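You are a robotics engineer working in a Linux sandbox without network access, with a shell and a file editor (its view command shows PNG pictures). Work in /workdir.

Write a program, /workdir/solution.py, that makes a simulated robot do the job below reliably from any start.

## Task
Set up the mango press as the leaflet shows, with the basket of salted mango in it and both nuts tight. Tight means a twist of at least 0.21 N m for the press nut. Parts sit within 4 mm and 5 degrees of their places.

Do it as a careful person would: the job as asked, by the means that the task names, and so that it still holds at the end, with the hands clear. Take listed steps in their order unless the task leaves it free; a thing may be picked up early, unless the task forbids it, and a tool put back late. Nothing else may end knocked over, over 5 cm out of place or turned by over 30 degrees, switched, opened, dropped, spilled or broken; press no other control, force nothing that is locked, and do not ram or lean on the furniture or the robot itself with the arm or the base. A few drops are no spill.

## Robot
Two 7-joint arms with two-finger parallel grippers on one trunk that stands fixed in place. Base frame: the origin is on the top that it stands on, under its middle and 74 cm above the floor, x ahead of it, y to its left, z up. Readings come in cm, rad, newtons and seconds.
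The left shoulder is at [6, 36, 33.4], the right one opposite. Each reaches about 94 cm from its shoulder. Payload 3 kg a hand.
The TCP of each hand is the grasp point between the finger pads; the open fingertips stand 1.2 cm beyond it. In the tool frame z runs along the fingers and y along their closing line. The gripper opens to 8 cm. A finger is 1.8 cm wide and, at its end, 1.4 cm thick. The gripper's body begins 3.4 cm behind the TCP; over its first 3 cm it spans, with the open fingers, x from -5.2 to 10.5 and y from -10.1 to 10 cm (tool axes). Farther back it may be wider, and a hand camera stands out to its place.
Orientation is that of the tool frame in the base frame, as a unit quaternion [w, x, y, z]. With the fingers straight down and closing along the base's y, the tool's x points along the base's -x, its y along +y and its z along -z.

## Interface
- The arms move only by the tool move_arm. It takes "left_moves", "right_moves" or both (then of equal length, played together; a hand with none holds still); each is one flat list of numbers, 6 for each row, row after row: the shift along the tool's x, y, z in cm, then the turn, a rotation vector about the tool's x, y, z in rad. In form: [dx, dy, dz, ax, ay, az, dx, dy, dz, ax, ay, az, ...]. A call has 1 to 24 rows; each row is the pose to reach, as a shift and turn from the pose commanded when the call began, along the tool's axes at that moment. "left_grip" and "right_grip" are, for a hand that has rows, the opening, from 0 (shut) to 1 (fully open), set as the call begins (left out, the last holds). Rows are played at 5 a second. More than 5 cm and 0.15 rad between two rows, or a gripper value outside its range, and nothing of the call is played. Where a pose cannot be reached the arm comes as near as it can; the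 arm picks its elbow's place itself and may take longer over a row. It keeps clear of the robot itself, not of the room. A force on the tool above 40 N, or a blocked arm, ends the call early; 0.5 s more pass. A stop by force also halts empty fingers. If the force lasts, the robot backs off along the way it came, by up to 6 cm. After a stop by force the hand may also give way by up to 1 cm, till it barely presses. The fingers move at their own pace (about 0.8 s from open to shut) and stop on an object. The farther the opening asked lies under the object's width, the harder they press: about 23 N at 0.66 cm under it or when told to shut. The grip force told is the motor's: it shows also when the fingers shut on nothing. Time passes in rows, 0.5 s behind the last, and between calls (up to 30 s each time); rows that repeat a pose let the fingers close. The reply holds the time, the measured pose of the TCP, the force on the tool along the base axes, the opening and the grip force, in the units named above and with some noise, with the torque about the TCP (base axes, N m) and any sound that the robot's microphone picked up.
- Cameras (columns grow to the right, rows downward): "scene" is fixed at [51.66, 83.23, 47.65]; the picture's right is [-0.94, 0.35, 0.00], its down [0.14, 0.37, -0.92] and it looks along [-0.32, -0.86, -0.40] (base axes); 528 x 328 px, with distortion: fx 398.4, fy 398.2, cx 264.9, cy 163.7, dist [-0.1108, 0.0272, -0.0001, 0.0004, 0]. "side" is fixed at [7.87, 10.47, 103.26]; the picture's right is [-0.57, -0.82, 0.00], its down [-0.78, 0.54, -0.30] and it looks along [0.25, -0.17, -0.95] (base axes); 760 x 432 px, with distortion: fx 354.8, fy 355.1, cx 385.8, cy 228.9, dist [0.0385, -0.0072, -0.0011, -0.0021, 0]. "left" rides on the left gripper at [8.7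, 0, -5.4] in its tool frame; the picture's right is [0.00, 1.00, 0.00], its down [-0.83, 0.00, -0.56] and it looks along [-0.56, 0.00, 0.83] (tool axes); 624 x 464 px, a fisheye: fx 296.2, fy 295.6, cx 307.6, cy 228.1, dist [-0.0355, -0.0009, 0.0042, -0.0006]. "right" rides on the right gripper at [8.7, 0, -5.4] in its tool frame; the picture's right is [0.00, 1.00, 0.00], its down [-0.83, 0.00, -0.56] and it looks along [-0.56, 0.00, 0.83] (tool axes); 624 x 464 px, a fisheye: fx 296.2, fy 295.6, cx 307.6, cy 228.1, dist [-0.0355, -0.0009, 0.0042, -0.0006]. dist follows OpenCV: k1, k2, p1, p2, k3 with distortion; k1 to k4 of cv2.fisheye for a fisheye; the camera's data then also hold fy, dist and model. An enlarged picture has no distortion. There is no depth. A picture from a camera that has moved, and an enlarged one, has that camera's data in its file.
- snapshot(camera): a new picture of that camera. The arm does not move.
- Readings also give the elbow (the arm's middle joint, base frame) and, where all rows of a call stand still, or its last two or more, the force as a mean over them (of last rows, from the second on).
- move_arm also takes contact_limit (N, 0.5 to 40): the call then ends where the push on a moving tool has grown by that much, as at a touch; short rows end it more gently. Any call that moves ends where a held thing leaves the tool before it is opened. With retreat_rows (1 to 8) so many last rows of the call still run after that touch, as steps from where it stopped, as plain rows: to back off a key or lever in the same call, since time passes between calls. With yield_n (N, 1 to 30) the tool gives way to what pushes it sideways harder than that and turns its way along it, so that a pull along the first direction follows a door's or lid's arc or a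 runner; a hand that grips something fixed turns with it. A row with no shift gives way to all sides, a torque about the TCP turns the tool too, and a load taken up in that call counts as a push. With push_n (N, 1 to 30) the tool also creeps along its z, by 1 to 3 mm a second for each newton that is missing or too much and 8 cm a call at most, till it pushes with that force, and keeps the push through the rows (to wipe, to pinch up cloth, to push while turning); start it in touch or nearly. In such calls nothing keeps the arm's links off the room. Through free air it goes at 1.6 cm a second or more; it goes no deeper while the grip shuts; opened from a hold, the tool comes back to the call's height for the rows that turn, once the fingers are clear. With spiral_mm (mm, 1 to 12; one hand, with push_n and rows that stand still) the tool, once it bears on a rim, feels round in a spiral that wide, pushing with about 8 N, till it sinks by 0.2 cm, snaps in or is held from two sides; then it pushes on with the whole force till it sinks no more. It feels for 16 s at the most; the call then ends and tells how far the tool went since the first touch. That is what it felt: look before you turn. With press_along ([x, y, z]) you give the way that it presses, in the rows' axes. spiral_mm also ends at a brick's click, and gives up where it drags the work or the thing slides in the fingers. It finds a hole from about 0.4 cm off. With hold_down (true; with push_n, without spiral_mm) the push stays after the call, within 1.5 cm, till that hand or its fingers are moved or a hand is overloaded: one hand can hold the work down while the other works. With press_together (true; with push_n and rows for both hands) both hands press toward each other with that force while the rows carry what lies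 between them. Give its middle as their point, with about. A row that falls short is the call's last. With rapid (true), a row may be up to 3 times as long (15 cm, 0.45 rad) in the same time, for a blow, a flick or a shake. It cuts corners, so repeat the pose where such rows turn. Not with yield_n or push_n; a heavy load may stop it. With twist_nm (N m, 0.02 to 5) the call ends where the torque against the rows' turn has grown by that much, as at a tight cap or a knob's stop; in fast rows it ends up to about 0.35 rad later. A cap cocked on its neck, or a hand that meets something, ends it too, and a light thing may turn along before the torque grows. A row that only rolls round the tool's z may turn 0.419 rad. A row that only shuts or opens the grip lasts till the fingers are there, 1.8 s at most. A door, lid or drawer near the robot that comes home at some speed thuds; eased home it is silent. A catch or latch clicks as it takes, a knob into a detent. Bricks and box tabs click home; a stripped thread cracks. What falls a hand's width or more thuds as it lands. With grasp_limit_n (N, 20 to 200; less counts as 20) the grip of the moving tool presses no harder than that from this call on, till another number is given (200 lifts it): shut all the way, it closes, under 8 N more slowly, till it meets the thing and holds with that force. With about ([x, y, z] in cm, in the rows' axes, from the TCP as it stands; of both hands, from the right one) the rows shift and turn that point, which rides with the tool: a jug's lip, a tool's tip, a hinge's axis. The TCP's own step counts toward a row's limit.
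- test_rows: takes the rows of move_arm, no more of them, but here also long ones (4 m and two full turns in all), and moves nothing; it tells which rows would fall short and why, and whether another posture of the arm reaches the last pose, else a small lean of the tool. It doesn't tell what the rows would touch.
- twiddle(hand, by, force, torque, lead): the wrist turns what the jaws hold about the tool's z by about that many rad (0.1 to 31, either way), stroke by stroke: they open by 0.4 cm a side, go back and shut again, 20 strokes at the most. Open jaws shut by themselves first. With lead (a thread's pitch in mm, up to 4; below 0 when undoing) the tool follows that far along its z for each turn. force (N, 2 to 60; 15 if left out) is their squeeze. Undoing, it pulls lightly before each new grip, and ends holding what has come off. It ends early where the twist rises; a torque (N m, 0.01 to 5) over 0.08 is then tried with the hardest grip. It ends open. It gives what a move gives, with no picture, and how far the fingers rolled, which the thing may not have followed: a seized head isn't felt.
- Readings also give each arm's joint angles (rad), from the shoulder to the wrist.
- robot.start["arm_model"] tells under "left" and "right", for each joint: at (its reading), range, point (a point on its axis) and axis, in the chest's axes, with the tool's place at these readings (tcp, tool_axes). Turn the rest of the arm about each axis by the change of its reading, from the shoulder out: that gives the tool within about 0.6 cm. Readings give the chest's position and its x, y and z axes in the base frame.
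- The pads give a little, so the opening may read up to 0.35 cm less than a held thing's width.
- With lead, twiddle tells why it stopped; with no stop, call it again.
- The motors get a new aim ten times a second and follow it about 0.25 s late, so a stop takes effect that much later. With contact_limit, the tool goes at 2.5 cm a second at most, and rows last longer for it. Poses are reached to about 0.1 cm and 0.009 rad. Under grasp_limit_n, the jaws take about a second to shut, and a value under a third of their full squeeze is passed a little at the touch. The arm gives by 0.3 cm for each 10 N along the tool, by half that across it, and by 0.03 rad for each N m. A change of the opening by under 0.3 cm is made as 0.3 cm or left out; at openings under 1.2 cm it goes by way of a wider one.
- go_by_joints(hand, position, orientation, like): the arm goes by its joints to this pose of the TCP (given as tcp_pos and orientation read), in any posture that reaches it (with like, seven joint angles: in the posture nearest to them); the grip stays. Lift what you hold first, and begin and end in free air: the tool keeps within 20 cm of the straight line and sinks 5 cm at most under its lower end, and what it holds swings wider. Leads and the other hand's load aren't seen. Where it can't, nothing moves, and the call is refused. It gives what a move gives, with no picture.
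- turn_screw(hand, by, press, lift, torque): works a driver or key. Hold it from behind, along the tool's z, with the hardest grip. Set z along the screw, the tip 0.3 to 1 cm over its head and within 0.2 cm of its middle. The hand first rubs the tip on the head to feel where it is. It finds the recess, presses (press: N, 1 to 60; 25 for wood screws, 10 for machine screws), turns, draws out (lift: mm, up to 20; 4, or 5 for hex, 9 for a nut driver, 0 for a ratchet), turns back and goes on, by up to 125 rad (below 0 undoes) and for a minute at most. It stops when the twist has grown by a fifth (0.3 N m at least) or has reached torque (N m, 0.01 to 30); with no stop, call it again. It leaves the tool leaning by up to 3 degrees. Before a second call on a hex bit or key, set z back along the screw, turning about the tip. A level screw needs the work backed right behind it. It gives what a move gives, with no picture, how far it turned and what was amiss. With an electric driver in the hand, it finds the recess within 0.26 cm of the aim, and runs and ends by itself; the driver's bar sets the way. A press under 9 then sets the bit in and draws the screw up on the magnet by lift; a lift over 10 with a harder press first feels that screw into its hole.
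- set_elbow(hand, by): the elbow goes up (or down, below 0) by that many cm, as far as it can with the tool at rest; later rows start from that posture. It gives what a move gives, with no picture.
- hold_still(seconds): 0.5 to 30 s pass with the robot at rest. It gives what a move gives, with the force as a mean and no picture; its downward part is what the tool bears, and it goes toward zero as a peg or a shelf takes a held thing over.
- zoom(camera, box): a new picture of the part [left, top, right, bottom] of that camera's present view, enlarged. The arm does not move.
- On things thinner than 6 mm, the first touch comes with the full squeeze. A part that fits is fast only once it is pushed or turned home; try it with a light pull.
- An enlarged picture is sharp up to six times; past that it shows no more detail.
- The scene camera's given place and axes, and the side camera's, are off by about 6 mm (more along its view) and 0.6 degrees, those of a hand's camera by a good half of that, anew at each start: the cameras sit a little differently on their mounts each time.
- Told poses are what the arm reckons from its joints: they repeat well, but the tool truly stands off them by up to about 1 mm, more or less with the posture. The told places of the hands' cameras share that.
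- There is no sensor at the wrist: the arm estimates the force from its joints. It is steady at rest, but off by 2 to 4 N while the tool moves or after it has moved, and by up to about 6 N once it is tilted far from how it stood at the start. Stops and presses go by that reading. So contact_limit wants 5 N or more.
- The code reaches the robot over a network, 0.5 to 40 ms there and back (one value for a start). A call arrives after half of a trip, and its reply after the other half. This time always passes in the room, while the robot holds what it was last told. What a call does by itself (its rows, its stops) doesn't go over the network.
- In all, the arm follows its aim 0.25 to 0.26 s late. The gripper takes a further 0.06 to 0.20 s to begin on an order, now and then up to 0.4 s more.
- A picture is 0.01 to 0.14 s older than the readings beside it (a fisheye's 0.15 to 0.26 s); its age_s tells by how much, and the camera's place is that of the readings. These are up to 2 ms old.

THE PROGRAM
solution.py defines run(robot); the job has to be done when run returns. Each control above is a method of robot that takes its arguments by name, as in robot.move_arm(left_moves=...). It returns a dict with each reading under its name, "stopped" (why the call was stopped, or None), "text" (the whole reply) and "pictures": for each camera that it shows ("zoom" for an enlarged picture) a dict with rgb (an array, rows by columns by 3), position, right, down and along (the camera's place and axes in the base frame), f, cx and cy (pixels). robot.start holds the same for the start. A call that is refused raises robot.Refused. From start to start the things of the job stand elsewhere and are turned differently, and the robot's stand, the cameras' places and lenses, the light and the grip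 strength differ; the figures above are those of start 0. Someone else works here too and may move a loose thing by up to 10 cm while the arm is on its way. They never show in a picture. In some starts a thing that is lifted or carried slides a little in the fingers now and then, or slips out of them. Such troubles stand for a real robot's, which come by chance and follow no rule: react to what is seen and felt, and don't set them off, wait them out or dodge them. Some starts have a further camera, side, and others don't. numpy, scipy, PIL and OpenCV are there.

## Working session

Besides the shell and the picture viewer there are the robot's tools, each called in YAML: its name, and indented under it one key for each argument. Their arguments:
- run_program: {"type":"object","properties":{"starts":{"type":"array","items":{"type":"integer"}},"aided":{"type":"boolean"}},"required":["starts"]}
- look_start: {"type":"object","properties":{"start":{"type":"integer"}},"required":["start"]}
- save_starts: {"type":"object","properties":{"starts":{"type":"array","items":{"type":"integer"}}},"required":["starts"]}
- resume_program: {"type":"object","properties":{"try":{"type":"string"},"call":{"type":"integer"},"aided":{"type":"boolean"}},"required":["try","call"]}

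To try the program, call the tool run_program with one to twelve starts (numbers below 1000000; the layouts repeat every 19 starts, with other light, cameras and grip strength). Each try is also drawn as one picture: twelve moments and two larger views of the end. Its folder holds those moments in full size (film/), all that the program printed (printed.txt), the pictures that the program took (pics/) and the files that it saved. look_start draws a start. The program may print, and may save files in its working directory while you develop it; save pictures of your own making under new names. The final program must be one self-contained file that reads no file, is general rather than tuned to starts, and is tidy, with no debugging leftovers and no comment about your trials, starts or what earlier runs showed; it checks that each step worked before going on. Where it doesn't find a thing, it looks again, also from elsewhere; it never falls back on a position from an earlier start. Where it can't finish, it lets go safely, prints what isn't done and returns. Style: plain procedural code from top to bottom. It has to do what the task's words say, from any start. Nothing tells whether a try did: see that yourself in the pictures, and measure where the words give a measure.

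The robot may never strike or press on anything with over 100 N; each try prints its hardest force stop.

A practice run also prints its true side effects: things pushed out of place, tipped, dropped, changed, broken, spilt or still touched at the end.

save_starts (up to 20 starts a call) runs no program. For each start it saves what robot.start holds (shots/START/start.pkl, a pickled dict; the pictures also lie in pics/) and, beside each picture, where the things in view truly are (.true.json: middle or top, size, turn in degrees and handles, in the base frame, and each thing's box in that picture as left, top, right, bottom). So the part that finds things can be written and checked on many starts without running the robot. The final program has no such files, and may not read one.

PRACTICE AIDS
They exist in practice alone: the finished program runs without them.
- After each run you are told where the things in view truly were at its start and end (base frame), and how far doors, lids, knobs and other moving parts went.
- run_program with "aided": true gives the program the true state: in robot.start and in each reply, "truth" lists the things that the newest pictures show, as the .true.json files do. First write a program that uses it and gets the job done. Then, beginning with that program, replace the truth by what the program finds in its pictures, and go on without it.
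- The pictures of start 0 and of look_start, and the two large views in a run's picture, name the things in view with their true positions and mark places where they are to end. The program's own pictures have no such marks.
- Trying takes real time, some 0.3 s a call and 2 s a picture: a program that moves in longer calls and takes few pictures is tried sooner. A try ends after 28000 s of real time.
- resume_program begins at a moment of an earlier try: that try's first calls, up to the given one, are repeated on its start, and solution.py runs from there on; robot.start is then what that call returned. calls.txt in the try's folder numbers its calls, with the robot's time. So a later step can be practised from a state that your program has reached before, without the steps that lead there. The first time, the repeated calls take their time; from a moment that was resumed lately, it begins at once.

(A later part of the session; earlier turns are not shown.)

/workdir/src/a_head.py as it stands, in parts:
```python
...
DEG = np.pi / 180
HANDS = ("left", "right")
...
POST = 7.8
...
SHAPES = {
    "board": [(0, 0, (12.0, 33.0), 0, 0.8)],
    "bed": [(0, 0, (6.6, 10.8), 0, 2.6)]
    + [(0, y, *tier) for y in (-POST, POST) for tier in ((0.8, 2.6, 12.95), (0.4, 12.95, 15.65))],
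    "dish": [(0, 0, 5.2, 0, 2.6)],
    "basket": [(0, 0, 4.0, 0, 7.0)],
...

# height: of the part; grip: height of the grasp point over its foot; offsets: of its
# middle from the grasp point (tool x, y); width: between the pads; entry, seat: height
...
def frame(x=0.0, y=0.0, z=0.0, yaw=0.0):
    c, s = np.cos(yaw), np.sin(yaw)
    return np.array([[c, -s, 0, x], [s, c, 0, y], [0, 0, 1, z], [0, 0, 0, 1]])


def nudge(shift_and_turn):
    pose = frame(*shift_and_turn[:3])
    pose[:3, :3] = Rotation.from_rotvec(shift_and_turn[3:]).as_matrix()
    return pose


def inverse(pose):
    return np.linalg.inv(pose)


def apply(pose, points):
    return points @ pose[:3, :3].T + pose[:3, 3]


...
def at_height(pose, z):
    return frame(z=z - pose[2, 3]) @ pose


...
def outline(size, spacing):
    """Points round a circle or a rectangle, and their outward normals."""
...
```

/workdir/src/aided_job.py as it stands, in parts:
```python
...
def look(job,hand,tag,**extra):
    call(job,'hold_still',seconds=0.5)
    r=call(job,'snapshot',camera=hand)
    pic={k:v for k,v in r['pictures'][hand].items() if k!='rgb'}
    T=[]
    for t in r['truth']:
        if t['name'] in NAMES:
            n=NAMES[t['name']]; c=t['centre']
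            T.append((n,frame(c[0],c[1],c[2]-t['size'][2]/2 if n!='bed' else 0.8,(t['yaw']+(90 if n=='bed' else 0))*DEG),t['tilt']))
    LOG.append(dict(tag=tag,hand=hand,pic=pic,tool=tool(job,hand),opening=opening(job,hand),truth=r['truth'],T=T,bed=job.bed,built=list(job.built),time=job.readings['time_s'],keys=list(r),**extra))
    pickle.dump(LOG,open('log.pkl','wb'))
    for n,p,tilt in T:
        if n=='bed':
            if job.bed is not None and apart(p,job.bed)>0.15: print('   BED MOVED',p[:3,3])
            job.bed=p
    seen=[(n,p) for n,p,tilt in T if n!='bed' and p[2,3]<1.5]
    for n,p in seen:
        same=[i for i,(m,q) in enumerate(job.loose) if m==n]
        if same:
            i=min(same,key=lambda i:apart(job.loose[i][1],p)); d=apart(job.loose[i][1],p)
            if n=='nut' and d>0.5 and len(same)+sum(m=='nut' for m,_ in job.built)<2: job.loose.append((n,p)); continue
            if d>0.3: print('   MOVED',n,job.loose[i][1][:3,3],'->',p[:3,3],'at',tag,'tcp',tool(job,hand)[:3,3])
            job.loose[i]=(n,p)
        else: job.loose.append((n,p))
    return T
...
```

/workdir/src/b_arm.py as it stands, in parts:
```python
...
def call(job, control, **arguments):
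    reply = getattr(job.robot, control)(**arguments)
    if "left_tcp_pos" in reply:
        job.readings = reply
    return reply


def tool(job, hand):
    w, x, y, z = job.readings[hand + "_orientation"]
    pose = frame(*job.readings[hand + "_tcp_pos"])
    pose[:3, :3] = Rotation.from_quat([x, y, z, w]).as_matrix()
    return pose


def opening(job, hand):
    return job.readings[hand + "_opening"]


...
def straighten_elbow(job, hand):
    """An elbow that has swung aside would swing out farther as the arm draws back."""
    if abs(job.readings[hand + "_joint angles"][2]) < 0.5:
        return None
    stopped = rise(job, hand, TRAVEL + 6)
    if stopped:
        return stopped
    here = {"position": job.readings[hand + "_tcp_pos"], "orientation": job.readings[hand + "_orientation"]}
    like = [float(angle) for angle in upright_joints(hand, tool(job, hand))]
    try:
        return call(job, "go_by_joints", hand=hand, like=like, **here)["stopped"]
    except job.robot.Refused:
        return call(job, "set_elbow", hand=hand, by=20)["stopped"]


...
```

run_program:
  starts: [17]
  aided: true

```text
start 17: the program ran to its end; ended at 56 s after 1698 calls; force stops 0; side effects: none; picture: runs/018_start17/film.png
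truly, at the start (base frame, cm): brine dish middle [33.2, 12.8, 2.1], turned -90.0 degrees; mango basket middle [33.8, -26.2, 4.3], turned -90.0 degrees; pressing plate middle [17.0, 18.1, 2.3], turned -179.0 degrees; pressure block middle [32.9, 23.5, 3.5], turned 46.0 degrees; press bar middle [18.8, -28.9, 1.6], turned -90.0 degrees; press nut middle [23.7, -26.8, 1.5], turned -123.0 degrees; press nut middle [23.4, -32.7, 1.5], turned -110.0 degrees; mango press leaflet middle [54.1, -7.9, 13.3], turned -91.0 degrees; press bed middle [28.0, -6.7, 8.6], turned -90.0 degrees; press work board middle [28.0, -6.7, 0.4], turned -90.0 degrees
truly, at the end (base frame, cm): brine dish middle [33.2, 12.8, 2.1], turned -90.0 degrees; mango basket middle [33.8, -26.2, 4.3], turned -90.0 degrees; pressing plate middle [17.0, 18.1, 2.3], turned -179.0 degrees; pressure block middle [32.9, 23.5, 3.5], turned 46.0 degrees; press bar middle [18.8, -28.9, 1.6], turned -90.0 degrees; press nut middle [23.7, -26.8, 1.5], turned -123.0 degrees; press nut middle [23.4, -32.7, 1.5], turned -110.0 degrees; mango press leaflet middle [54.1, -7.9, 13.3], turned -91.0 degrees
########  .........###  ...........#  ............  
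  x 28 ##..########  ###.########  ###.########  ###.########  
  x 34 ##..########  ##..########  ##..########  ##..########  
  x 41 ##..########  ##..########  ##..########  ............  
left other parked (58, 26, 39, 0) [11.29, -34.72, 65.61]
  x 17 .....#..###.  ............  ............  ............  
  x 22 ###.########  .........###  .........###  ............  
  x 28 ##..########  ###.########  ###.########  ###.########  
  x 34 ##..########  ##..########  ##..########  ##..########  
  x 41 ##..########  ##..########  ##..########  ............  
left other parked (57, 43, 38, 0) [9.99, -36.69, 65.8]
  x 17 .....#...##.  ............  ............  ............  
  x 22 ###.###.####  .........###  ............  ............  
  x 28 ##..########  ###.########  ###.########  ###.########  
  x 34 ##..########  ##..########  ##..########  ##..########  
  x 41 ##..########  ##..########  ##..########  ............  
right other parked (45, 36, 40, 0) [-2.89, 36.0, 64.79]
  x 17 .....#..###.  ............  ............  ............  
  x 22 ###.########  .........###  ..........##  ............  
  x 28 ##..########  ###.########  ###.########  ###.########  
  x 34 ##..########  ##..########  ............  ............  
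  x 41 ##..########  ............  ............  ............  
right other parked (59, 36, 39, 0) [11.4, 35.99, 65.59]
  x 17 .....#...##.  ............  ............  ............  
  x 22 ###.########  .........###  ............  ............  
  x 28 ##..########  ###.########  ###.########  ###.########  
  x 34 ##..########  ##..########  ##..########  ##..########  
  x 41 ##..########  ##..########  ##..########  ............  
right other parked (55, 52, 38, 0) [10.01, 37.49, 65.82]
  x 17 ............  ............  ............  ............  
  x 22 ....###.####  .........###  ............  ............  
  x 28 ##..########  ###.########  ###.########  ..#.........  
  x 34 ##..########  ##..########  ##..########  ##..########  
  x 41 ##..########  ##..########  ##..########  ............  
right other parked (35, 70, 36, 0) [4.5, 34.49, 66.0]
  x 17 ............  ............  ............  ............  
  x 22 ....##..###.  ............  ............  ............  
  x 28 ##..########  ###.########  ###......###  ............  
  x 34 ##..########  ##..########  ##..########  ##..########  
  x 41 ##..########  ##..########  ##..########  ............
```

```bash
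cd /workdir; cat runs/018_start17/printed.txt | head -30
```

```text
left other parked (52, 36, 37, 0) [4.89, -35.89, 66.0]
  x 17 .....#..###.  ............  ............  ............  
  x 22 ###.########  .........###  ...........#  ............  
  x 28 ##..########  ###.########  ###.########  ###.########  
  x 34 ##..########  ##..########  ##..########  ##..########  
  x 41 ##..########  ##..########  ............  ............  
left other parked (59, 36, 39, 0) [11.39, -36.01, 65.59]
  x 17 .....#...##.  ............  ............  ............  
  x 22 ###.########  .........###  ...........#  ............  
  x 28 ##..########  ###.########  ###.########  ###.########  
  x 34 ##..########  ##..########  ##..########  ##..########  
  x 41 ##..########  ##..########  ##..########  ............  
left other parked (58, 26, 39, 0) [11.29, -34.72, 65.61]
  x 17 .....#..###.  ............  ............  ............  
  x 22 ###.########  .........###  .........###  ............  
  x 28 ##..########  ###.########  ###.########  ###.########  
  x 34 ##..########  ##..########  ##..########  ##..########  
  x 41 ##..########  ##..########  ##..########  ............  
left other parked (57, 43, 38, 0) [9.99, -36.69, 65.8]
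  x 17 .....#...##.  ............  ............  ............  
  x 22 ###.###.####  .........###  ............  ............  
  x 28 ##..########  ###.########  ###.########  ###.########  
  x 34 ##..########  ##..########  ##..########  ##..########  
  x 41 ##..########  ##..########  ##..########  ............  
right other parked (45, 36, 40, 0) [-2.89, 36.0, 64.79]
  x 17 .....#..###.  ............  ............  ............  
  x 22 ###.########  .........###  ..........##  ............  
  x 28 ##..########  ###.########  ###.########  ###.########  
  x 34 ##..########  ##..########  ............  ............  
  x 41 ##..########  ............  ............  ............  
```

```bash
cd /workdir; grep -v "ELBOW" runs/017_start9/printed.txt | grep -A9 -E "^nut" | cut -c1-170;  grep -h -E "_lifted|_over|_near" runs/017_*/printed.txt | grep -E "basket|dish" | cut -c1-90
```

```text
nut right grasp [ 43.3 -35.7   2.3] 0 rest [33.   1.1 17.6] 90 lean 10 cost 8.3 room 0.9 t 2.7
   shut None 2.9 38.0 [0.1, -0.4, 0.6] [25.1, -34.9, 59.91]
   nut_lifted in hand [ 0.26 -0.01  1.49] tilt 1 dyaw -81 open 2.9
   nut_over in hand [0.27 0.01 1.85] tilt 1 dyaw -76 open 2.84
   nut_near in hand [ 0.32 -0.02  1.86] tilt 1 dyaw -76 open 2.84
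   insert stopped in row 6 (right hand): the force on the tool changed by as much as was asked err [-0.   -0.    0.03] [0.0, 1.1, -0.6]
   nut_in in hand [0.27 0.   1.88] tilt 0 dyaw -76 open 2.84
   first turn None [32.87  1.25 17.95] [-6.0, 2.3, 3.3] [0.13, -0.42, 0.06] 2.84 1.595
   nut_turned in hand [ 0.15 -0.09  1.85] tilt 0 dyaw -75 open 2.84
   set [(array([0., 0., 0.]), 0), (array([ -1.5, -29.2, -15.3]), 0)]
nut left grasp [ 31.5 -28.1   2.3] -120 rest [ 33.  -14.5  17.6] -120 lean 10 cost 6.2 room 3.2 t 4.5
   shut None 2.93 38.1 [1.1, -1.9, 1.0] [22.21, 10.01, 44.79]
   nut_lifted in hand [-0.25  0.02  1.47] tilt 0 dyaw -121 open 2.93
   nut_over in hand [-0.29 -0.01  1.47] tilt 0 dyaw -121 open 2.93
   nut_near in hand [-0.2   0.03  1.48] tilt 0 dyaw -121 open 2.93
   insert stopped in row 6 (left hand): the force on the tool changed by as much as was asked err [-0.01 -0.02  0.03] [0.6, -0.4, 2.9]
   nut_in in hand [-0.25 -0.01  1.53] tilt 0 dyaw -121 open 2.93
   first turn None [ 32.98 -14.48  17.61] [3.2, 0.1, 4.1] [-0.03, 0.25, 0.02] 2.93 -2.567
   nut_turned in hand [-0.24 -0.01  1.49] tilt 0 dyaw -121 open 2.93
   set [(array([ 0. , 15.6,  0. ]), 0), (array([0., 0., 0.]), 0)]
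   dish_lifted in hand [ 0.05 -4.95  2.17] tilt 0 dyaw 150 open 0.26
   dish_over in hand [ 0.09 -4.98  2.1 ] tilt 0 dyaw 150 open 0.26
   dish_near in hand [ 0.1  -4.91  2.15] tilt 0 dyaw 150 open 0.26
   basket_lifted in hand [-0.09  3.79  6.58] tilt 0 dyaw 28 open 0.32
   basket_over in hand [-0.12  3.85  6.61] tilt 0 dyaw 29 open 0.32
   basket_near in hand [-0.1   3.85  6.57] tilt 1 dyaw 29 open 0.32
   dish_lifted in hand [0.1  5.02 2.12] tilt 0 dyaw -14 open 0.25
   dish_over in hand [0.1  5.04 2.07] tilt 0 dyaw -14 open 0.25
   dish_near in hand [0.07 5.04 2.12] tilt 0 dyaw -14 open 0.25
   basket_lifted in hand [-0.06  3.82  6.58] tilt 0 dyaw 57 open 0.28
   basket_over in hand [-0.03  3.82  6.62] tilt 1 dyaw 57 open 0.28
   basket_near in hand [-0.04  3.79  6.59] tilt 0 dyaw 56 open 0.28
   dish_lifted in hand [ 0.14 -5.    2.06] tilt 0 dyaw 149 open 0.22
   dish_over in hand [ 0.07 -4.96  2.54] tilt 0 dyaw 147 open 0.15
   dish_near in hand [ 0.12 -4.94  2.55] tilt 0 dyaw 146 open 0.15
   basket_lifted in hand [-0.06 -3.75  6.52] tilt 0 dyaw 172 open 0.31
   basket_over in hand [-0.06 -3.74  6.49] tilt 1 dyaw 173 open 0.31
   basket_near in hand [-0.   -3.76  6.49] tilt 1 dyaw 173 open 0.31
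   dish_lifted in hand [-0.09  5.    2.11] tilt 0 dyaw -32 open 0.23
   dish_over in hand [-0.18  5.03  2.12] tilt 1 dyaw -32 open 0.23
   dish_near in hand [-0.17  5.05  2.13] tilt 0 dyaw -32 open 0.23
   basket_lifted in hand [-0.08  3.77  6.55] tilt 0 dyaw 29 open 0.32
   basket_over in hand [-0.04  3.85  6.64] tilt 1 dyaw 28 open 0.32
   basket_near in hand [-0.05  3.79  6.61] tilt 0 dyaw 29 open 0.32
```

```bash
cd /workdir
cat > src/c_vision.py <<'EOF'
# ---------------------------------------------------------------- seeing

def look(job, hand):
    call(job, "hold_still", seconds=0.5)
    picture = call(job, "snapshot", camera=hand)["pictures"][hand]
    return make_view(picture, job.mount[hand], tool(job, hand), opening(job, hand))


def make_view(picture, mount, tool_pose, width):
    told = np.eye(4)
    told[:3] = np.column_stack([picture[key] for key in ("right", "down", "along", "position")])
    image = cv2.GaussianBlur(picture["rgb"].astype(np.float32), (0, 0), 0.6)
    hand = [(0, 0, (2.6, 10.2), -12.0, -3.4)]
    for sign in (-1, 1):
        hand += [(0, sign * (width / 2 + 0.7), (0.9, 0.7), -0.7, 1.2),
                 (0, sign * (width / 2 + 1.7), (1.1, 1.2), -3.4, -0.6)]
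    return Record(lens=picture, image=image, eye=told @ mount, tool=tool_pose, hand=hand)


def project(view, points):
    x, y, z = np.moveaxis(apply(inverse(view.eye), points), -1, 0)
    lens, off_axis = view.lens, np.hypot(x, y) + 1e-9
    angle = np.arctan2(off_axis, z)
    scale = angle * np.polyval([*lens["dist"][::-1], 1], np.minimum(angle, 1.3) ** 2) / off_axis
    return np.stack([lens["cx"] + lens["f"] * x * scale, lens["cy"] + lens["fy"] * y * scale], -1)


def sample(image, pixels):
    pixels = pixels.astype(np.float32)
    return cv2.remap(image, pixels[..., 0], pixels[..., 1], cv2.INTER_LINEAR, borderMode=cv2.BORDER_REPLICATE)


def behind(points, eye, tiers, pose, margin):
    """Which of the points this shape hides from the eye."""
    start = apply(inverse(pose), points)
    ray = apply(inverse(pose), eye[:3, 3]) - start + 1e-9
    hidden = np.zeros(start.shape[:-1], bool)
    for x, y, size, bottom, top in tiers:
        half = np.r_[np.broadcast_to(size, 2), (top - bottom) / 2] + margin
        offset = start - [x, y, (top + bottom) / 2]
        crossings = (-offset - half * np.sign(ray)) / ray, (-offset + half * np.sign(ray)) / ray
        first, last = np.maximum(crossings[0].max(-1), 0), np.minimum(crossings[1].min(-1), 1)
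        hit = first < last
        if np.isscalar(size):
            nearest = -(offset * ray)[..., :2].sum(-1) / (ray[..., :2] ** 2).sum(-1)
            closest = offset + np.clip(nearest, first, last)[..., None] * ray
            hit &= np.linalg.norm(closest[..., :2], axis=-1) < half[0]
        hidden |= hit
    return hidden


def in_sight(view, points, screens):
    """Which of the points the picture shows; screens are the things that may hide them."""
    pixels, lens = project(view, points), view.lens
    height, width = view.image.shape[:2]
    shown = ((pixels > 4) & (pixels < [width - 5, height - 5])).all(-1)
    shown &= np.linalg.norm(pixels - [width / 2, height / 2], axis=-1) < 0.485 * width
    shown &= ~behind(points, view.eye, view.hand, view.tool, 0.1)
    for name, pose in screens:
        shown &= ~behind(points, view.eye, SHAPES[name], pose, 0.15)
    return shown


def edges(view, name, pose):
    """Points on the edges that this part turns to the camera, and their directions."""
    camera = apply(inverse(pose), view.eye[:3, 3])
    spacing = np.clip(np.linalg.norm(camera) / 60, 0.15, 0.6)
    points, directions = [], []
    rings = list(MARKS.get(name, []))
    for x, y, size, bottom, top in SHAPES[name]:
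        rings += [(x, y, size, bottom), (x, y, size, top)]
        across = camera[:2] - [x, y]
        if np.isscalar(size) and np.linalg.norm(across) > 1.2 * size:
            heights = np.arange(bottom + spacing, top - spacing / 2, spacing)
            for sign in (-1, 1):
                angle = np.arctan2(across[1], across[0]) + sign * np.arccos(size / np.linalg.norm(across))
                points += [(x + size * np.cos(angle), y + size * np.sin(angle), z) for z in heights]
                directions += [(0, 0, 1)] * len(heights)
    for x, y, size, z in rings:
        ring, normals = outline(size, spacing)
        points += list(ring + [x, y, z])
        directions += list(np.cross([0, 0, 1], normals))
    points, directions = np.array(points), np.array(directions)
    shown = ~behind(apply(pose, points), view.eye, SHAPES[name], pose, -0.02)
    return points[shown], directions[shown]


EOF
cat > ds.py <<'EOF'
import pickle,glob,os,cv2,numpy as np
def src(*names):
    g={}
    exec(compile(''.join(open(f'/workdir/src/{n}.py').read() for n in names),'src','exec'),g)
    return g
def load(run):
    L=pickle.load(open(f'{run}/log.pkl','rb'))
    files=sorted([f for f in glob.glob(f'{run}/pics/*.png') if not os.path.basename(f).startswith('000')],key=lambda f:int(os.path.basename(f).split('_')[0]))
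    for l,f in zip(L,files):
        assert l['hand'] in f,(f,l['tag'])
        l['file']=f; l['run']=os.path.basename(run)
    return L
def pic(l):
    return dict(l['pic'],rgb=cv2.imread(l['file'])[:,:,::-1].copy())
def overlay(view,px,n=460,pad=14,label='',colors=None):
    lo=px.min(0)-pad; hi=px.max(0)+pad; c=(lo+hi)/2; s=n/max(hi-lo)
    M=np.array([[-s,0,n/2+s*c[0]],[0,-s,n/2+s*c[1]]])
    im=cv2.warpAffine(np.ascontiguousarray(view.lens['rgb'][:,:,::-1]),M,(n,n),flags=cv2.INTER_CUBIC)
    for i,p in enumerate(px):
        q=M@[p[0],p[1],1]; cv2.circle(im,(int(q[0]*16),int(q[1]*16)),18,(0,255,0) if colors is None else colors[i],-1,cv2.LINE_AA,4)
    cv2.putText(im,label,(4,16),0,0.5,(0,255,255),1,cv2.LINE_AA)
    return im
def sheet(ims,n,name='m.png'):
    ims=list(ims)
    while len(ims)%n: ims.append(np.zeros_like(ims[0]))
    cv2.imwrite(name,np.vstack([np.hstack(ims[i:i+n]) for i in range(0,len(ims),n)]))
EOF
python - <<'EOF'
from ds import *
ims=[]
for r in ['013_start1','017_start4','017_start9','017_start13','017_start17']:
    L=load('runs/'+r)
    S=[l for l in L if l['tag']=='survey']+[l for l in L if l['tag']=='calib'][-1:]
    for l in S: ims.append(cv2.imread(l['file'])[::-1,::-1])
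sheet(ims[:12],3)
EOF
```

```text
(no output)
```

View /workdir/m.png

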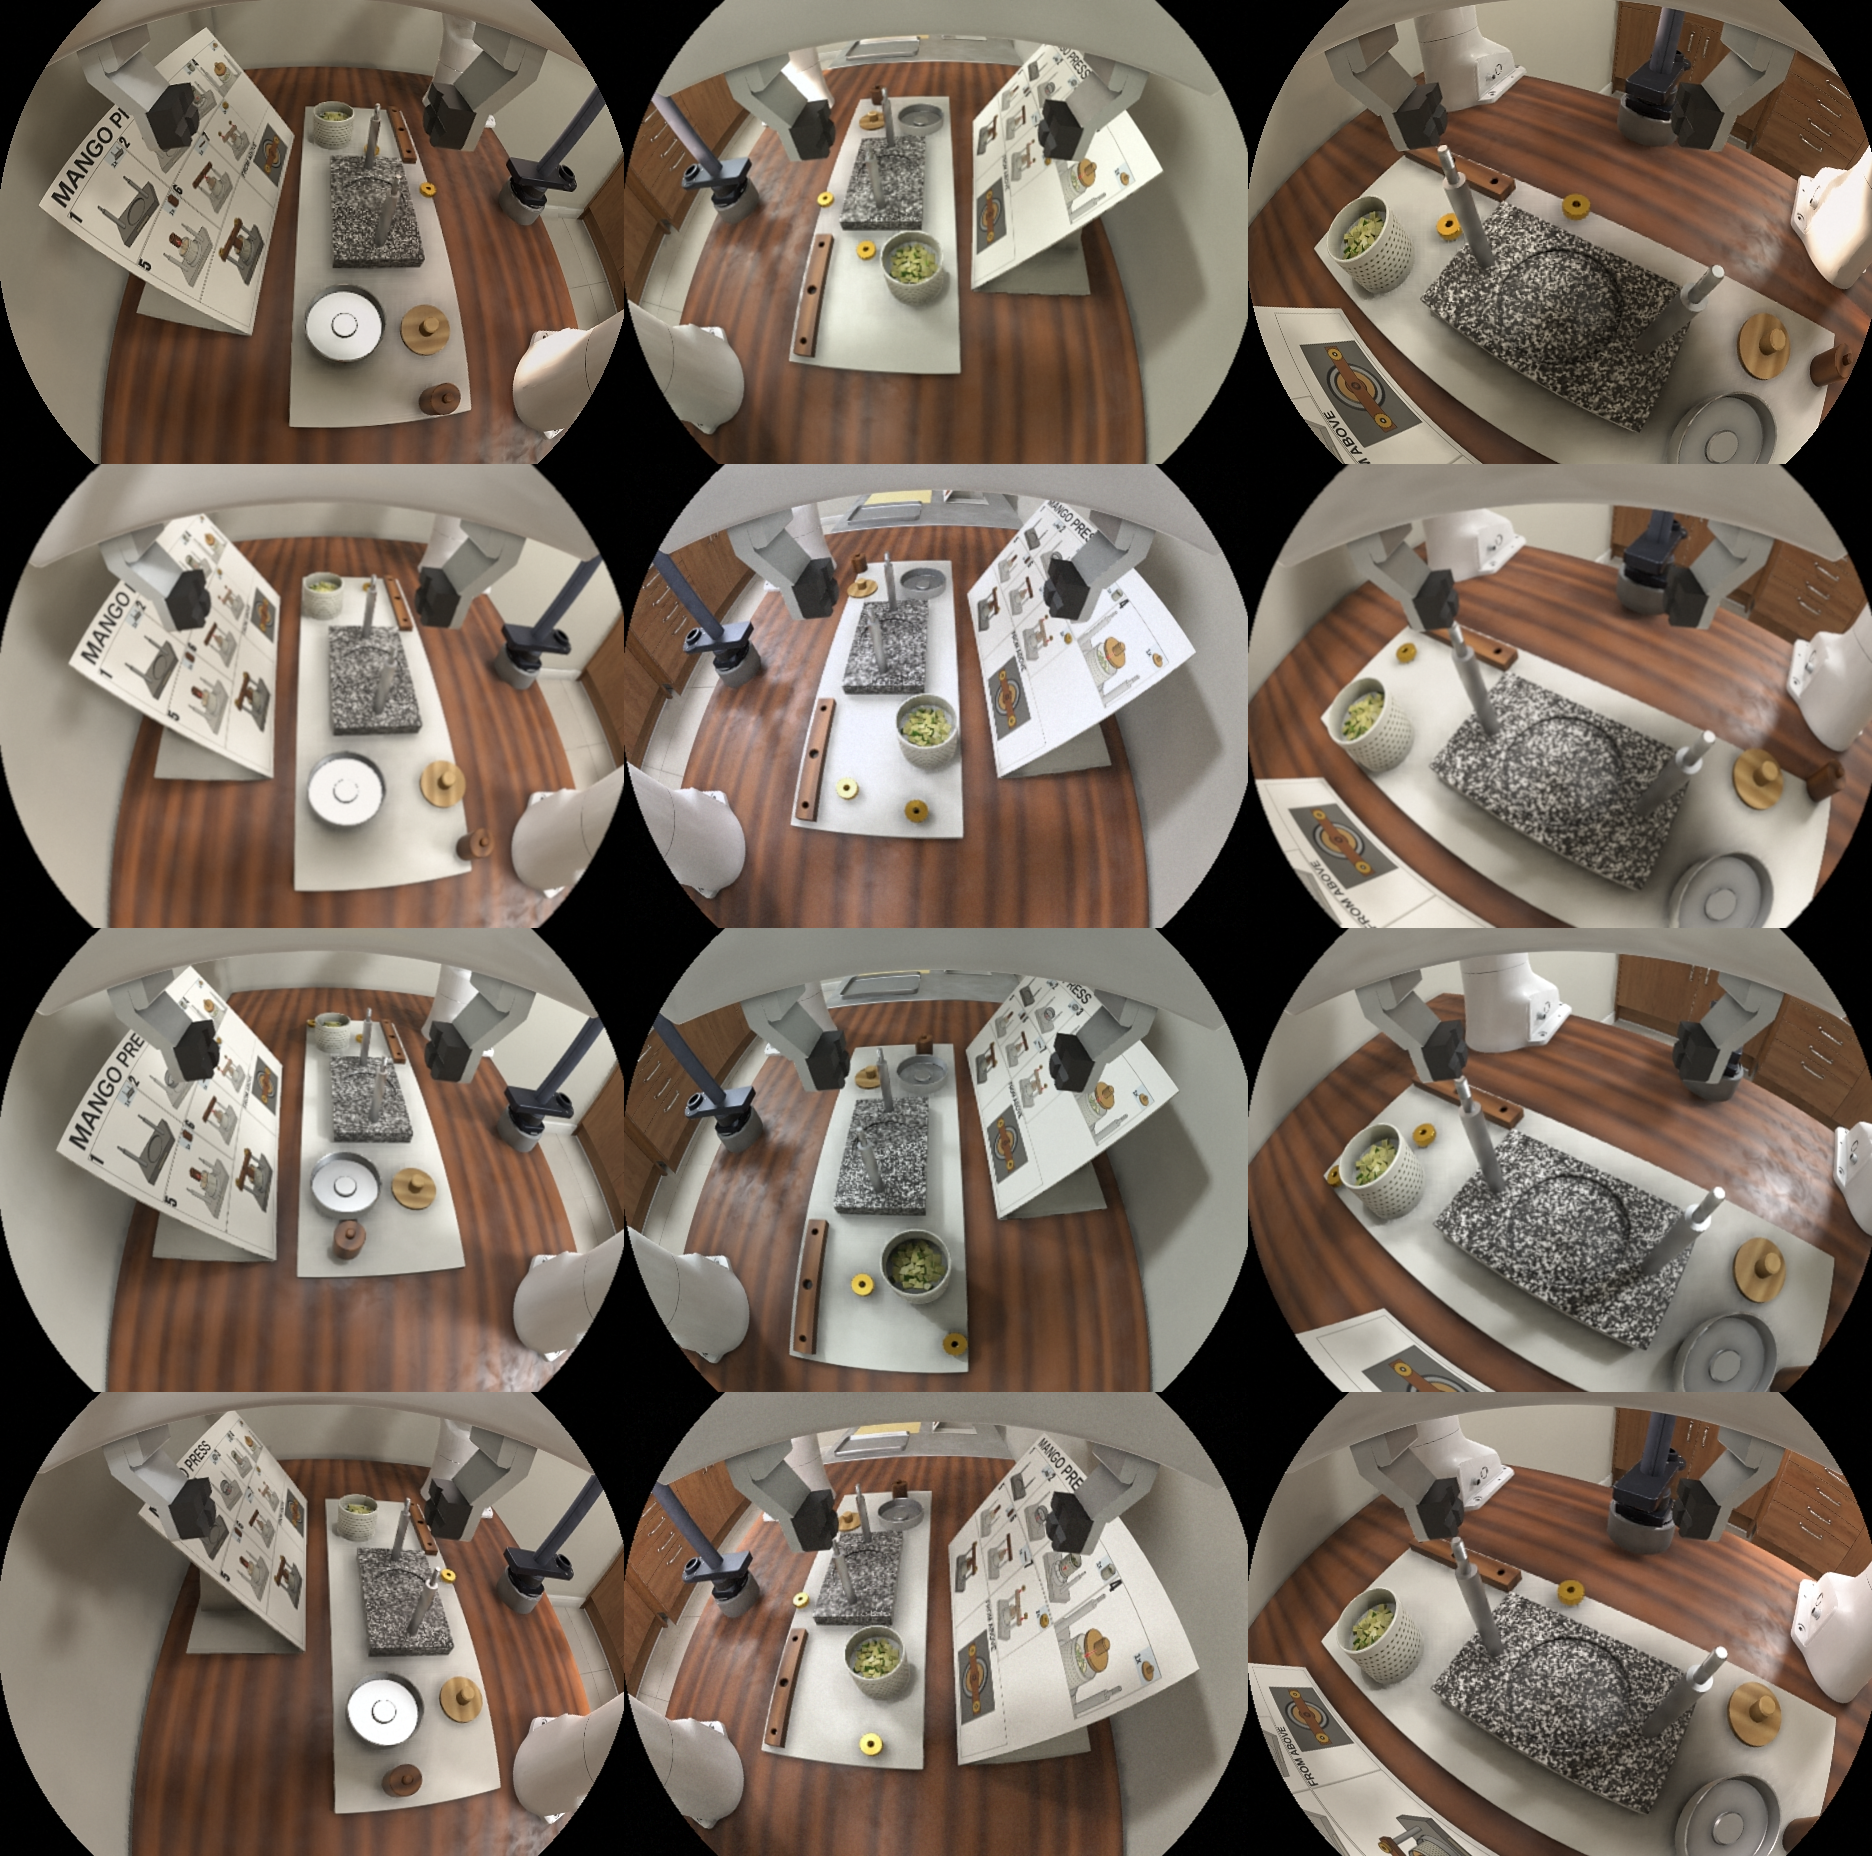

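```bash
cd /workdir && cat >> src/c_vision.py <<'EOF'
def edge_marks(view, name, pose_at, guess, screens, reach):
    """Looks across each edge of the model for edges in the picture.

    Gives their offsets in pixels, their strengths, and how the offsets change with the
    numbers that set the pose.
    """
    pose = pose_at(guess)
    points, directions = edges(view, name, pose)
    shown = in_sight(view, apply(pose, points), screens)
    points, directions = points[shown], directions[shown]
    if not shown.any():
        return np.zeros((0, 5)), np.zeros((0, 5)), np.zeros((0, len(guess)))
    pixels = project(view, apply(pose, points))
    along = project(view, apply(pose, points + 0.01 * directions)) - pixels
    along /= np.linalg.norm(along, axis=1, keepdims=True) + 1e-9
    across = along[:, ::-1] * [1, -1]
    slopes = np.stack([((project(view, apply(pose_at(guess + step), points)) - pixels) * across).sum(1)
                       for step in 1e-4 * np.eye(len(guess))], -1) / 1e-4
    offsets = np.arange(-reach - 1, reach + 1.1, 0.5)
    lines = pixels[:, None] + offsets[:, None] * across[:, None]
    smear = range(-6, 7, 2) if name == "bed" else (-1.2, 0, 1.2)
    colours = np.mean([sample(view.image, lines + step * along[:, None]) for step in smear], 0)
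    change = np.sqrt(((colours[:, 2:] - colours[:, :-2]) ** 2).mean(-1))
    before, here, after = change[:, :-2], change[:, 1:-1], change[:, 2:]
    contrast = here / (colours[:, 2:-2].mean(-1) + 25)
    strengths = contrast ** 2 / (contrast ** 2 + 0.03 ** 2) * ((here > before) & (here >= after))
    places = offsets[2:-2] + 0.25 * (after - before) / np.maximum(2 * here - before - after, 1e-6)
    best = np.argsort(-contrast * (strengths > 0), axis=1)[:, :5]
    return np.take_along_axis(places, best, 1), np.take_along_axis(strengths, best, 1), slopes


def agreement(places, strengths, expected, blur):
    return strengths * np.exp(-0.5 * ((places - expected[..., None]) / blur) ** 2)


def fit(sights, spread, reach=8, search=True):
    """The numbers, each about 0 within its spread, that lay the models on the pictures.

    A sight is (view, name, pose as a function of the numbers, screens). Also gives the
    share of the edges that was found and how many points were in sight.
    """
    spread = np.asarray(spread, float)
    guess = np.zeros(len(spread))
    for reach, blurs in ((reach, (2.5, 2.0, 1.5, 1.2, 1.0)), (4, (1.0, 0.8, 0.7, 0.7))):
        marks = [edge_marks(view, name, pose_at, guess, screens, reach) for view, name, pose_at, screens in sights]
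        places, strengths, slopes = (np.concatenate(column) for column in zip(*marks))
        if len(places) < 12:
            return guess, 0.0, len(places)
        steps = np.zeros((1, len(spread)))
        if search:
            steps = np.random.default_rng(0).normal(size=(600, len(spread))) * spread
            steps[0] = 0
            merit = agreement(places, strengths, steps @ slopes.T, 1.5).max(-1).mean(-1)
            steps, search = steps[np.argsort(-merit)[:12]], False
        for blur in blurs:
            weights = agreement(places, strengths, steps @ slopes.T, blur) ** 2
            normal = np.einsum("sn,ni,nj->sij", weights.max(-1), slopes, slopes) + np.diag(spread ** -2)
            targets = (weights * places).sum(-1) / (weights.sum(-1) + 1e-12)
            pull = (weights.max(-1) * targets) @ slopes - guess / spread ** 2
            steps = np.linalg.solve(normal, pull[..., None])[..., 0]
        support = agreement(places, strengths, steps @ slopes.T, 0.8).max(-1).mean(-1)
        best = np.argmax(support - 0.002 * (((guess + steps) / spread) ** 2).sum(-1))
        guess = guess + steps[best]
    return guess, support[best], len(places)


def refine(view, name, pose, screens, spread, reach=8):
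    """The part's pose, free by that spread in each of its six ways, and the fit's support."""
    spread = np.maximum(spread, 1e-5)
    change, support, _ = fit([(view, name, lambda change: pose @ nudge(change), screens)], spread, reach)
    return pose @ nudge(change), support


EOF
cat >> src/a_head.py <<'EOF'
EOF
python - <<'EOF'
s=open('/workdir/src/a_head.py').read()
s=s.replace('''# height: of the part''','''# Further edges on top faces: (x, y, size, z).
MARKS = {
    "dish": [(0, 0, 5.0, 2.6)],
    "basket": [(0, 0, 3.75, 7.0)],
    "bar": [(-POST, 0, 0.55, 1.6), (0, 0, 0.7, 1.6), (POST, 0, 0.55, 1.6)],
    "nut": [(0, 0, 0.45, 1.4)],
}

# height: of the part''')
open('/workdir/src/a_head.py','w').write(s)
EOF
cat > t_cal.py <<'EOF'
from ds import *
import sys,time
globals().update(src('a_head','b_arm','c_vision'))
np.set_printoptions(precision=3,suppress=True,linewidth=200)
def truth(l,name): return [p for n,p,t in l['T'] if n==name]
def calib(views,bed,screens,board=True):
    # numbers: mount 6, bed 3, board 3, then 3 per view
    def seen(i,v,base,k):
        return lambda t: v.eye@inverse(nudge(t[:6]))@inverse(v.eye)@frame(*t[12+3*i:15+3*i])@base@frame(t[k],t[k+1],0,t[k+2])
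    S=[(v,'bed',seen(i,v,bed,6),screens) for i,v in enumerate(views)]
    if board: S+=[(v,'board',seen(i,v,at_height(bed,0),9),screens+[('bed',bed)]) for i,v in enumerate(views)]
    return fit(S,[.25]*3+[.006]*3+[.5,.5,.02]*2+[.02]*3*len(views),8,False)
if __name__=='__main__':
  ims=[]
  for r in ['013_start1','017_start4','017_start9','017_start13','017_start17']:
    L=load('runs/'+r)
    for h in HANDS:
        S=[l for l in L if l['tag'] in('survey','calib') and l['hand']==h]
        if len(S)<3: continue
        V=[make_view(pic(l),np.eye(4),l['tool'],l['opening']) for l in S]
        bed=truth(S[0],'bed')[0]; scr=[(n,p) for n,p,t in S[0]['T'] if n!='bed']
        for b in (False,True):
            t0=time.time(); t,s,n=calib(V,bed,scr,b)
            print(r,h,'mount',t[:3],t[3:6]/DEG,'bed',t[6:9],'board',t[9:12],'per view',np.abs(t[12:]).max().round(3),round(s,2),n,round(time.time()-t0,1))
        if len(ims)<6:
            for i in (1,2):
                v=V[i]; v.eye=v.eye@nudge(t[:6]); P=frame(*t[12+3*i:15+3*i])@bed@frame(t[6],t[7],0,t[8])
                pts,_=edges(v,'bed',P); pts=apply(P,pts); pts=pts[in_sight(v,pts,scr)]
                ims.append(overlay(v,project(v,pts),620,label=r+h))
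  sheet(ims,3)
EOF
python t_cal.py
```

```text
013_start1 left mount [ 0.005  0.12  -0.136] [-0.086  0.118 -0.651] bed [-0.012  0.02   0.008] board [0. 0. 0.] per view 0.01 0.48 1277 0.1
013_start1 left mount [-0.025 -0.084  0.137] [-0.334 -0.057 -0.612] bed [-0.06  -0.017  0.004] board [ 0.005 -0.331  0.004] per view 0.017 0.48 2135 0.2
013_start1 right mount [-0.17   0.182 -0.1  ] [ 0.275 -0.123  0.073] bed [ 0.017  0.018 -0.   ] board [0. 0. 0.] per view 0.013 0.62 1279 0.1
013_start1 right mount [-0.112  0.177 -0.151] [ 0.187 -0.233 -0.05 ] bed [0.027 0.025 0.002] board [0.017 0.061 0.002] per view 0.02 0.75 2202 0.2
017_start4 left mount [ 0.033  0.039 -0.387] [-0.607  0.042  0.237] bed [-0.003  0.027  0.004] board [0. 0. 0.] per view 0.004 0.42 1273 0.2
017_start4 left mount [-0.093  0.198 -0.169] [-0.591  0.113  0.235] bed [ 0.019 -0.087  0.002] board [-0.048  0.035  0.004] per view 0.024 0.66 2027 0.3
017_start4 right mount [-0.042  0.011  0.119] [ 0.091  0.163 -0.159] bed [ 0.118 -0.035  0.   ] board [0. 0. 0.] per view 0.009 0.64 1275 0.1
017_start4 right mount [-0.021  0.014  0.04 ] [ 0.012  0.109 -0.218] bed [ 0.121 -0.028  0.   ] board [ 0.099 -0.012  0.001] per view 0.012 0.75 2180 0.2
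017_start9 left mount [-0.142  0.044 -0.104] [0.009 0.794 0.086] bed [ 0.073  0.037 -0.004] board [0. 0. 0.] per view 0.013 0.43 1284 0.1
017_start9 left mount [ 0.041 -0.     0.002] [-0.119  0.579 -0.092] bed [ 0.042 -0.017  0.002] board [-0.089 -0.03   0.   ] per view 0.037 0.65 2185 0.2
017_start13 left mount [0.092 0.101 0.065] [0.313 0.158 0.18 ] bed [-0.082  0.052 -0.002] board [0. 0. 0.] per view 0.021 0.57 1276 0.1
017_start13 left mount [ 0.186 -0.201  0.248] [-0.08   0.013  0.125] bed [-0.068  0.06   0.   ] board [-0.082  0.076  0.002] per view 0.039 0.77 2236 0.2
017_start17 left mount [ 0.046  0.104 -0.317] [-0.055 -0.359  0.097] bed [-0.005  0.03  -0.005] board [0. 0. 0.] per view 0.015 0.46 1257 0.1
017_start17 left mount [-0.08   0.066 -0.417] [-0.058 -0.343 -0.484] bed [ 0.004 -0.082  0.004] board [-0.035 -0.021  0.003] per view 0.032 0.7 2196 0.2
```

View /workdir/m.png

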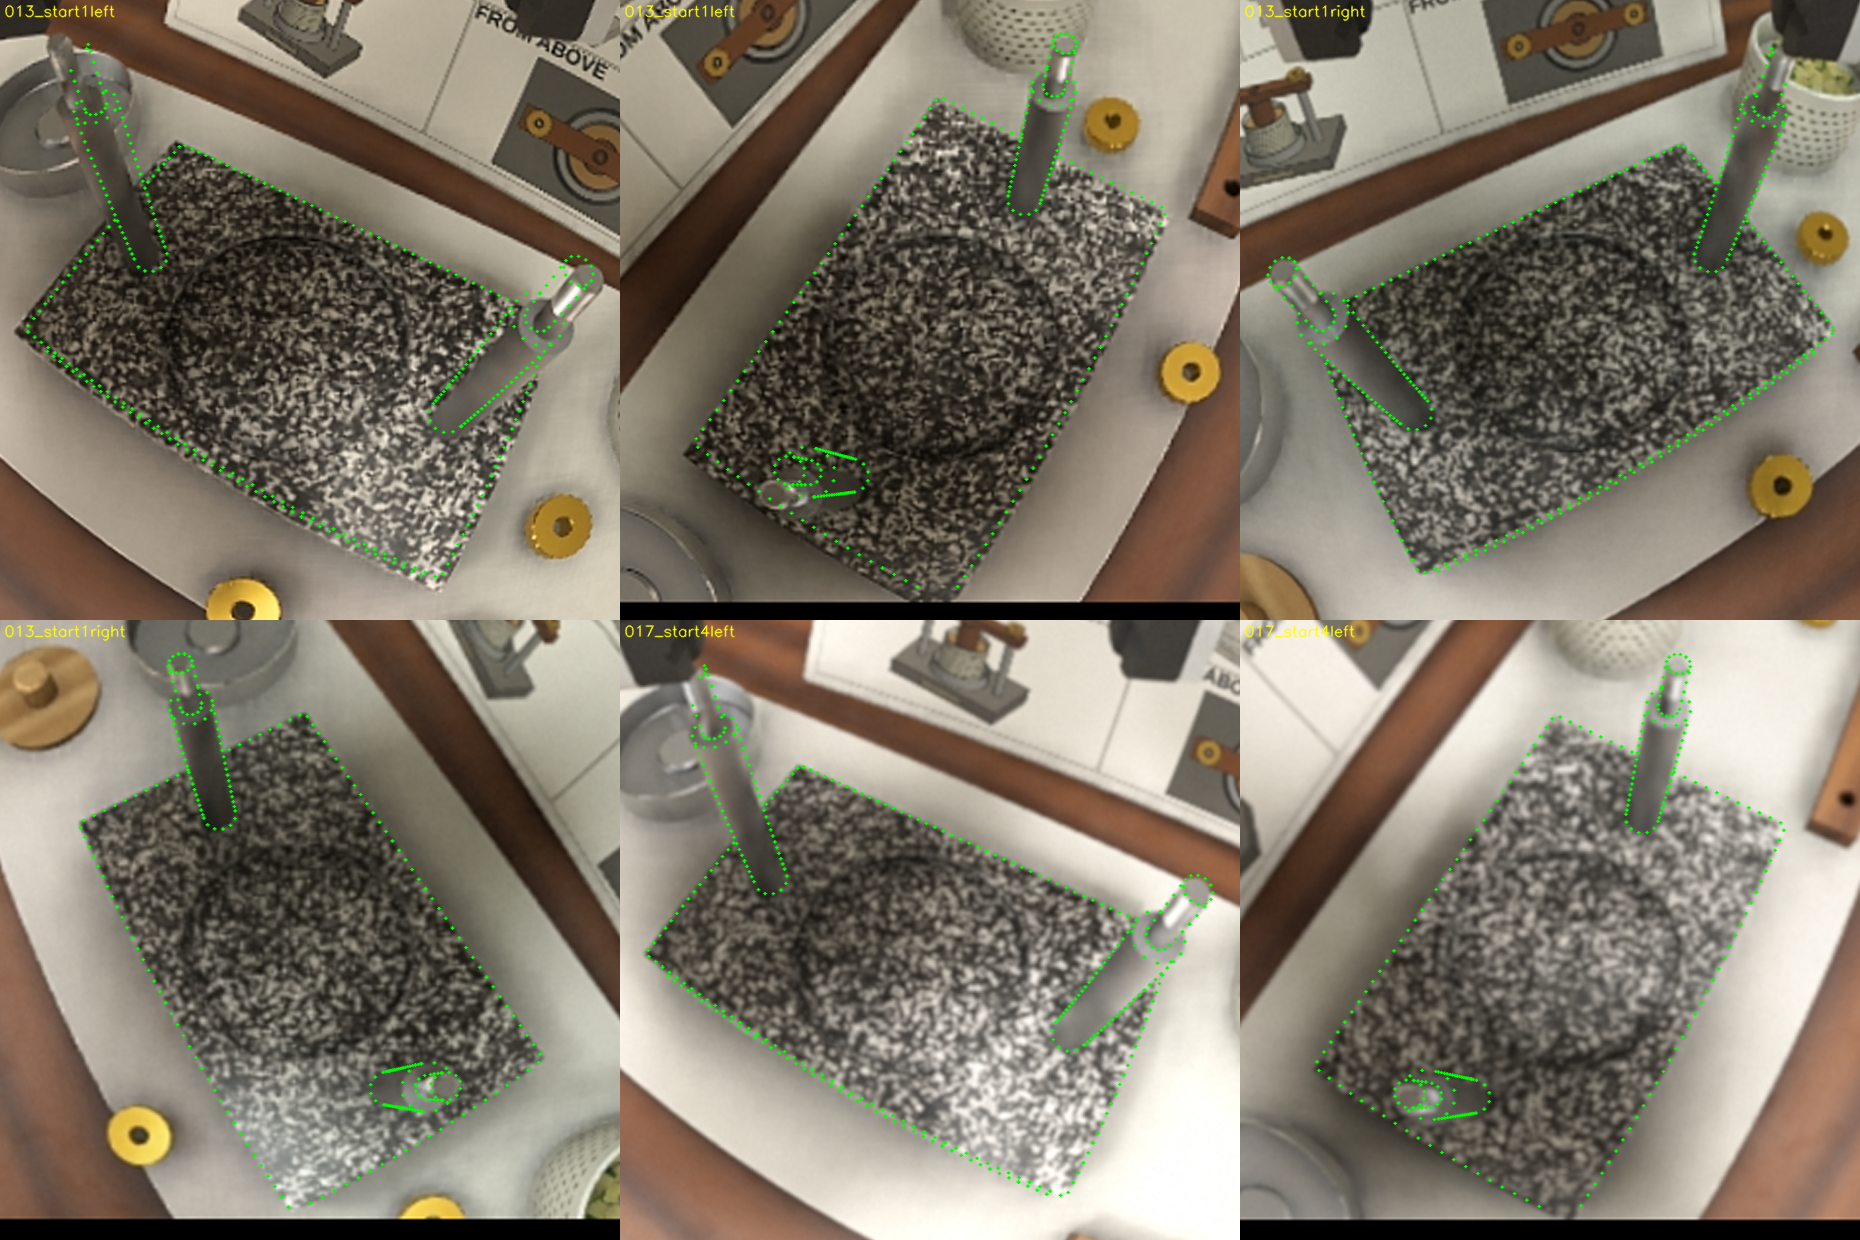

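```bash
cd /workdir && python - <<'EOF'
s=open('src/c_vision.py').read()
a=s.index("    offsets = np.arange(-reach - 1"); b=s.index("def agreement")
s=s[:a]+'''    offsets = np.arange(-reach - 7, reach + 7.1, 0.5)
    lines = pixels[:, None] + offsets[:, None] * across[:, None]
    colours = np.mean([sample(view.image, lines + step * along[:, None]) for step in (-1.2, 0, 1.2)], 0)
    change = np.sqrt(((colours[:, 2:] - colours[:, :-2]) ** 2).mean(-1))
    contrast = change / (colours[:, 1:-1].mean(-1) + 25)
    # A true outline is plain on one side at least, which the granite's specks are not.
    busy = cv2.blur(sample(view.busy, lines[:, 1:-1]), (7, 1))
    clutter = np.minimum(busy[:, 3:-23], busy[:, 23:-3])
    before, here, after = change[:, 12:-14], change[:, 13:-13], change[:, 14:-12]
    contrast = contrast[:, 13:-13] * ((here > before) & (here >= after))
    strengths = contrast ** 2 / (contrast ** 2 + 0.02 ** 2 + (2 * clutter) ** 2)
    places = offsets[14:-14] + 0.25 * (after - before) / np.maximum(2 * here - before - after, 1e-6)
    best = np.argsort(-strengths, axis=1)[:, :5]
    return np.take_along_axis(places, best, 1), np.take_along_axis(strengths, best, 1), slopes


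'''+s[b:]
s=s.replace('''    hand = [(0, 0, (2.6''','''    slope = [cv2.Sobel(image, -1, *axis) / 8 for axis in ((1, 0), (0, 1))]
    busy = np.sqrt((slope[0] ** 2 + slope[1] ** 2).mean(-1)) / (image.mean(-1) + 25)
    hand = [(0, 0, (2.6''').replace("image=image, eye","image=image, busy=busy, eye")
s=s.replace("for reach, blurs in ((reach, (2.5, 2.0, 1.5, 1.2, 1.0)), (4, (1.0, 0.8, 0.7, 0.7))):","for reach, blurs in ((reach, np.geomspace(2.5 if search else reach / 2, 1, 8)), (4, (1.0, 0.8, 0.7, 0.7))):")
open('src/c_vision.py','w').write(s)
EOF
python t_cal.py
```

```text
013_start1 left mount [-0.234  0.087  0.904] [-0.096  0.236 -0.417] bed [-0.014 -0.015  0.004] board [0. 0. 0.] per view 0.013 0.52 1285 0.1
013_start1 left mount [-0.164  0.075  1.033] [-0.164  0.045 -0.456] bed [-0.02   0.029  0.002] board [-0.049  0.109  0.002] per view 0.031 0.71 2165 0.2
013_start1 right mount [-0.137  0.169 -0.096] [ 0.256 -0.17   0.019] bed [0.018 0.03  0.001] board [0. 0. 0.] per view 0.009 0.55 1277 0.1
013_start1 right mount [-0.1    0.175 -0.155] [ 0.182 -0.245 -0.056] bed [0.022 0.03  0.002] board [0.017 0.062 0.002] per view 0.02 0.7 2201 0.2
017_start4 left mount [-0.089  0.319 -0.097] [-0.388  0.117  0.181] bed [ 0.011 -0.009  0.005] board [0. 0. 0.] per view 0.011 0.48 1274 0.1
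017_start4 left mount [-0.1    0.288 -0.118] [-0.492  0.134  0.244] bed [ 0.01  -0.018  0.004] board [-0.017  0.027  0.005] per view 0.034 0.65 2040 0.2
017_start4 right mount [-0.027  0.002  0.116] [ 0.083  0.147 -0.177] bed [ 0.115 -0.025  0.001] board [0. 0. 0.] per view 0.007 0.57 1273 0.1
017_start4 right mount [-0.009  0.002  0.034] [-0.008  0.099 -0.219] bed [ 0.112 -0.009  0.   ] board [ 0.098 -0.01   0.001] per view 0.013 0.71 2179 0.2
017_start9 left mount [ 0.209 -0.066  0.112] [-0.163  0.401 -0.155] bed [-0.053 -0.032 -0.   ] board [0. 0. 0.] per view 0.006 0.55 1286 0.1
017_start9 left mount [ 0.213 -0.043  0.035] [-0.199  0.404 -0.143] bed [-0.06  -0.042  0.   ] board [-0.073 -0.056  0.   ] per view 0.027 0.7 2195 0.2
017_start13 left mount [ 0.208 -0.216  0.333] [-0.013 -0.012  0.135] bed [-0.061  0.068  0.002] board [0. 0. 0.] per view 0.017 0.58 1271 0.1
017_start13 left mount [ 0.227 -0.209  0.26 ] [-0.107 -0.03   0.134] bed [-0.066  0.05   0.002] board [-0.077  0.068  0.002] per view 0.036 0.73 2235 0.2
017_start17 left mount [-0.277 -0.017 -0.352] [-0.053 -0.173 -0.37 ] bed [-0.029 -0.026  0.001] board [0. 0. 0.] per view 0.007 0.54 1252 0.1
017_start17 left mount [-0.26   0.011 -0.454] [-0.105 -0.176 -0.424] bed [-0.033 -0.039  0.003] board [-0.055 -0.014  0.003] per view 0.029 0.7 2193 0.2
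```

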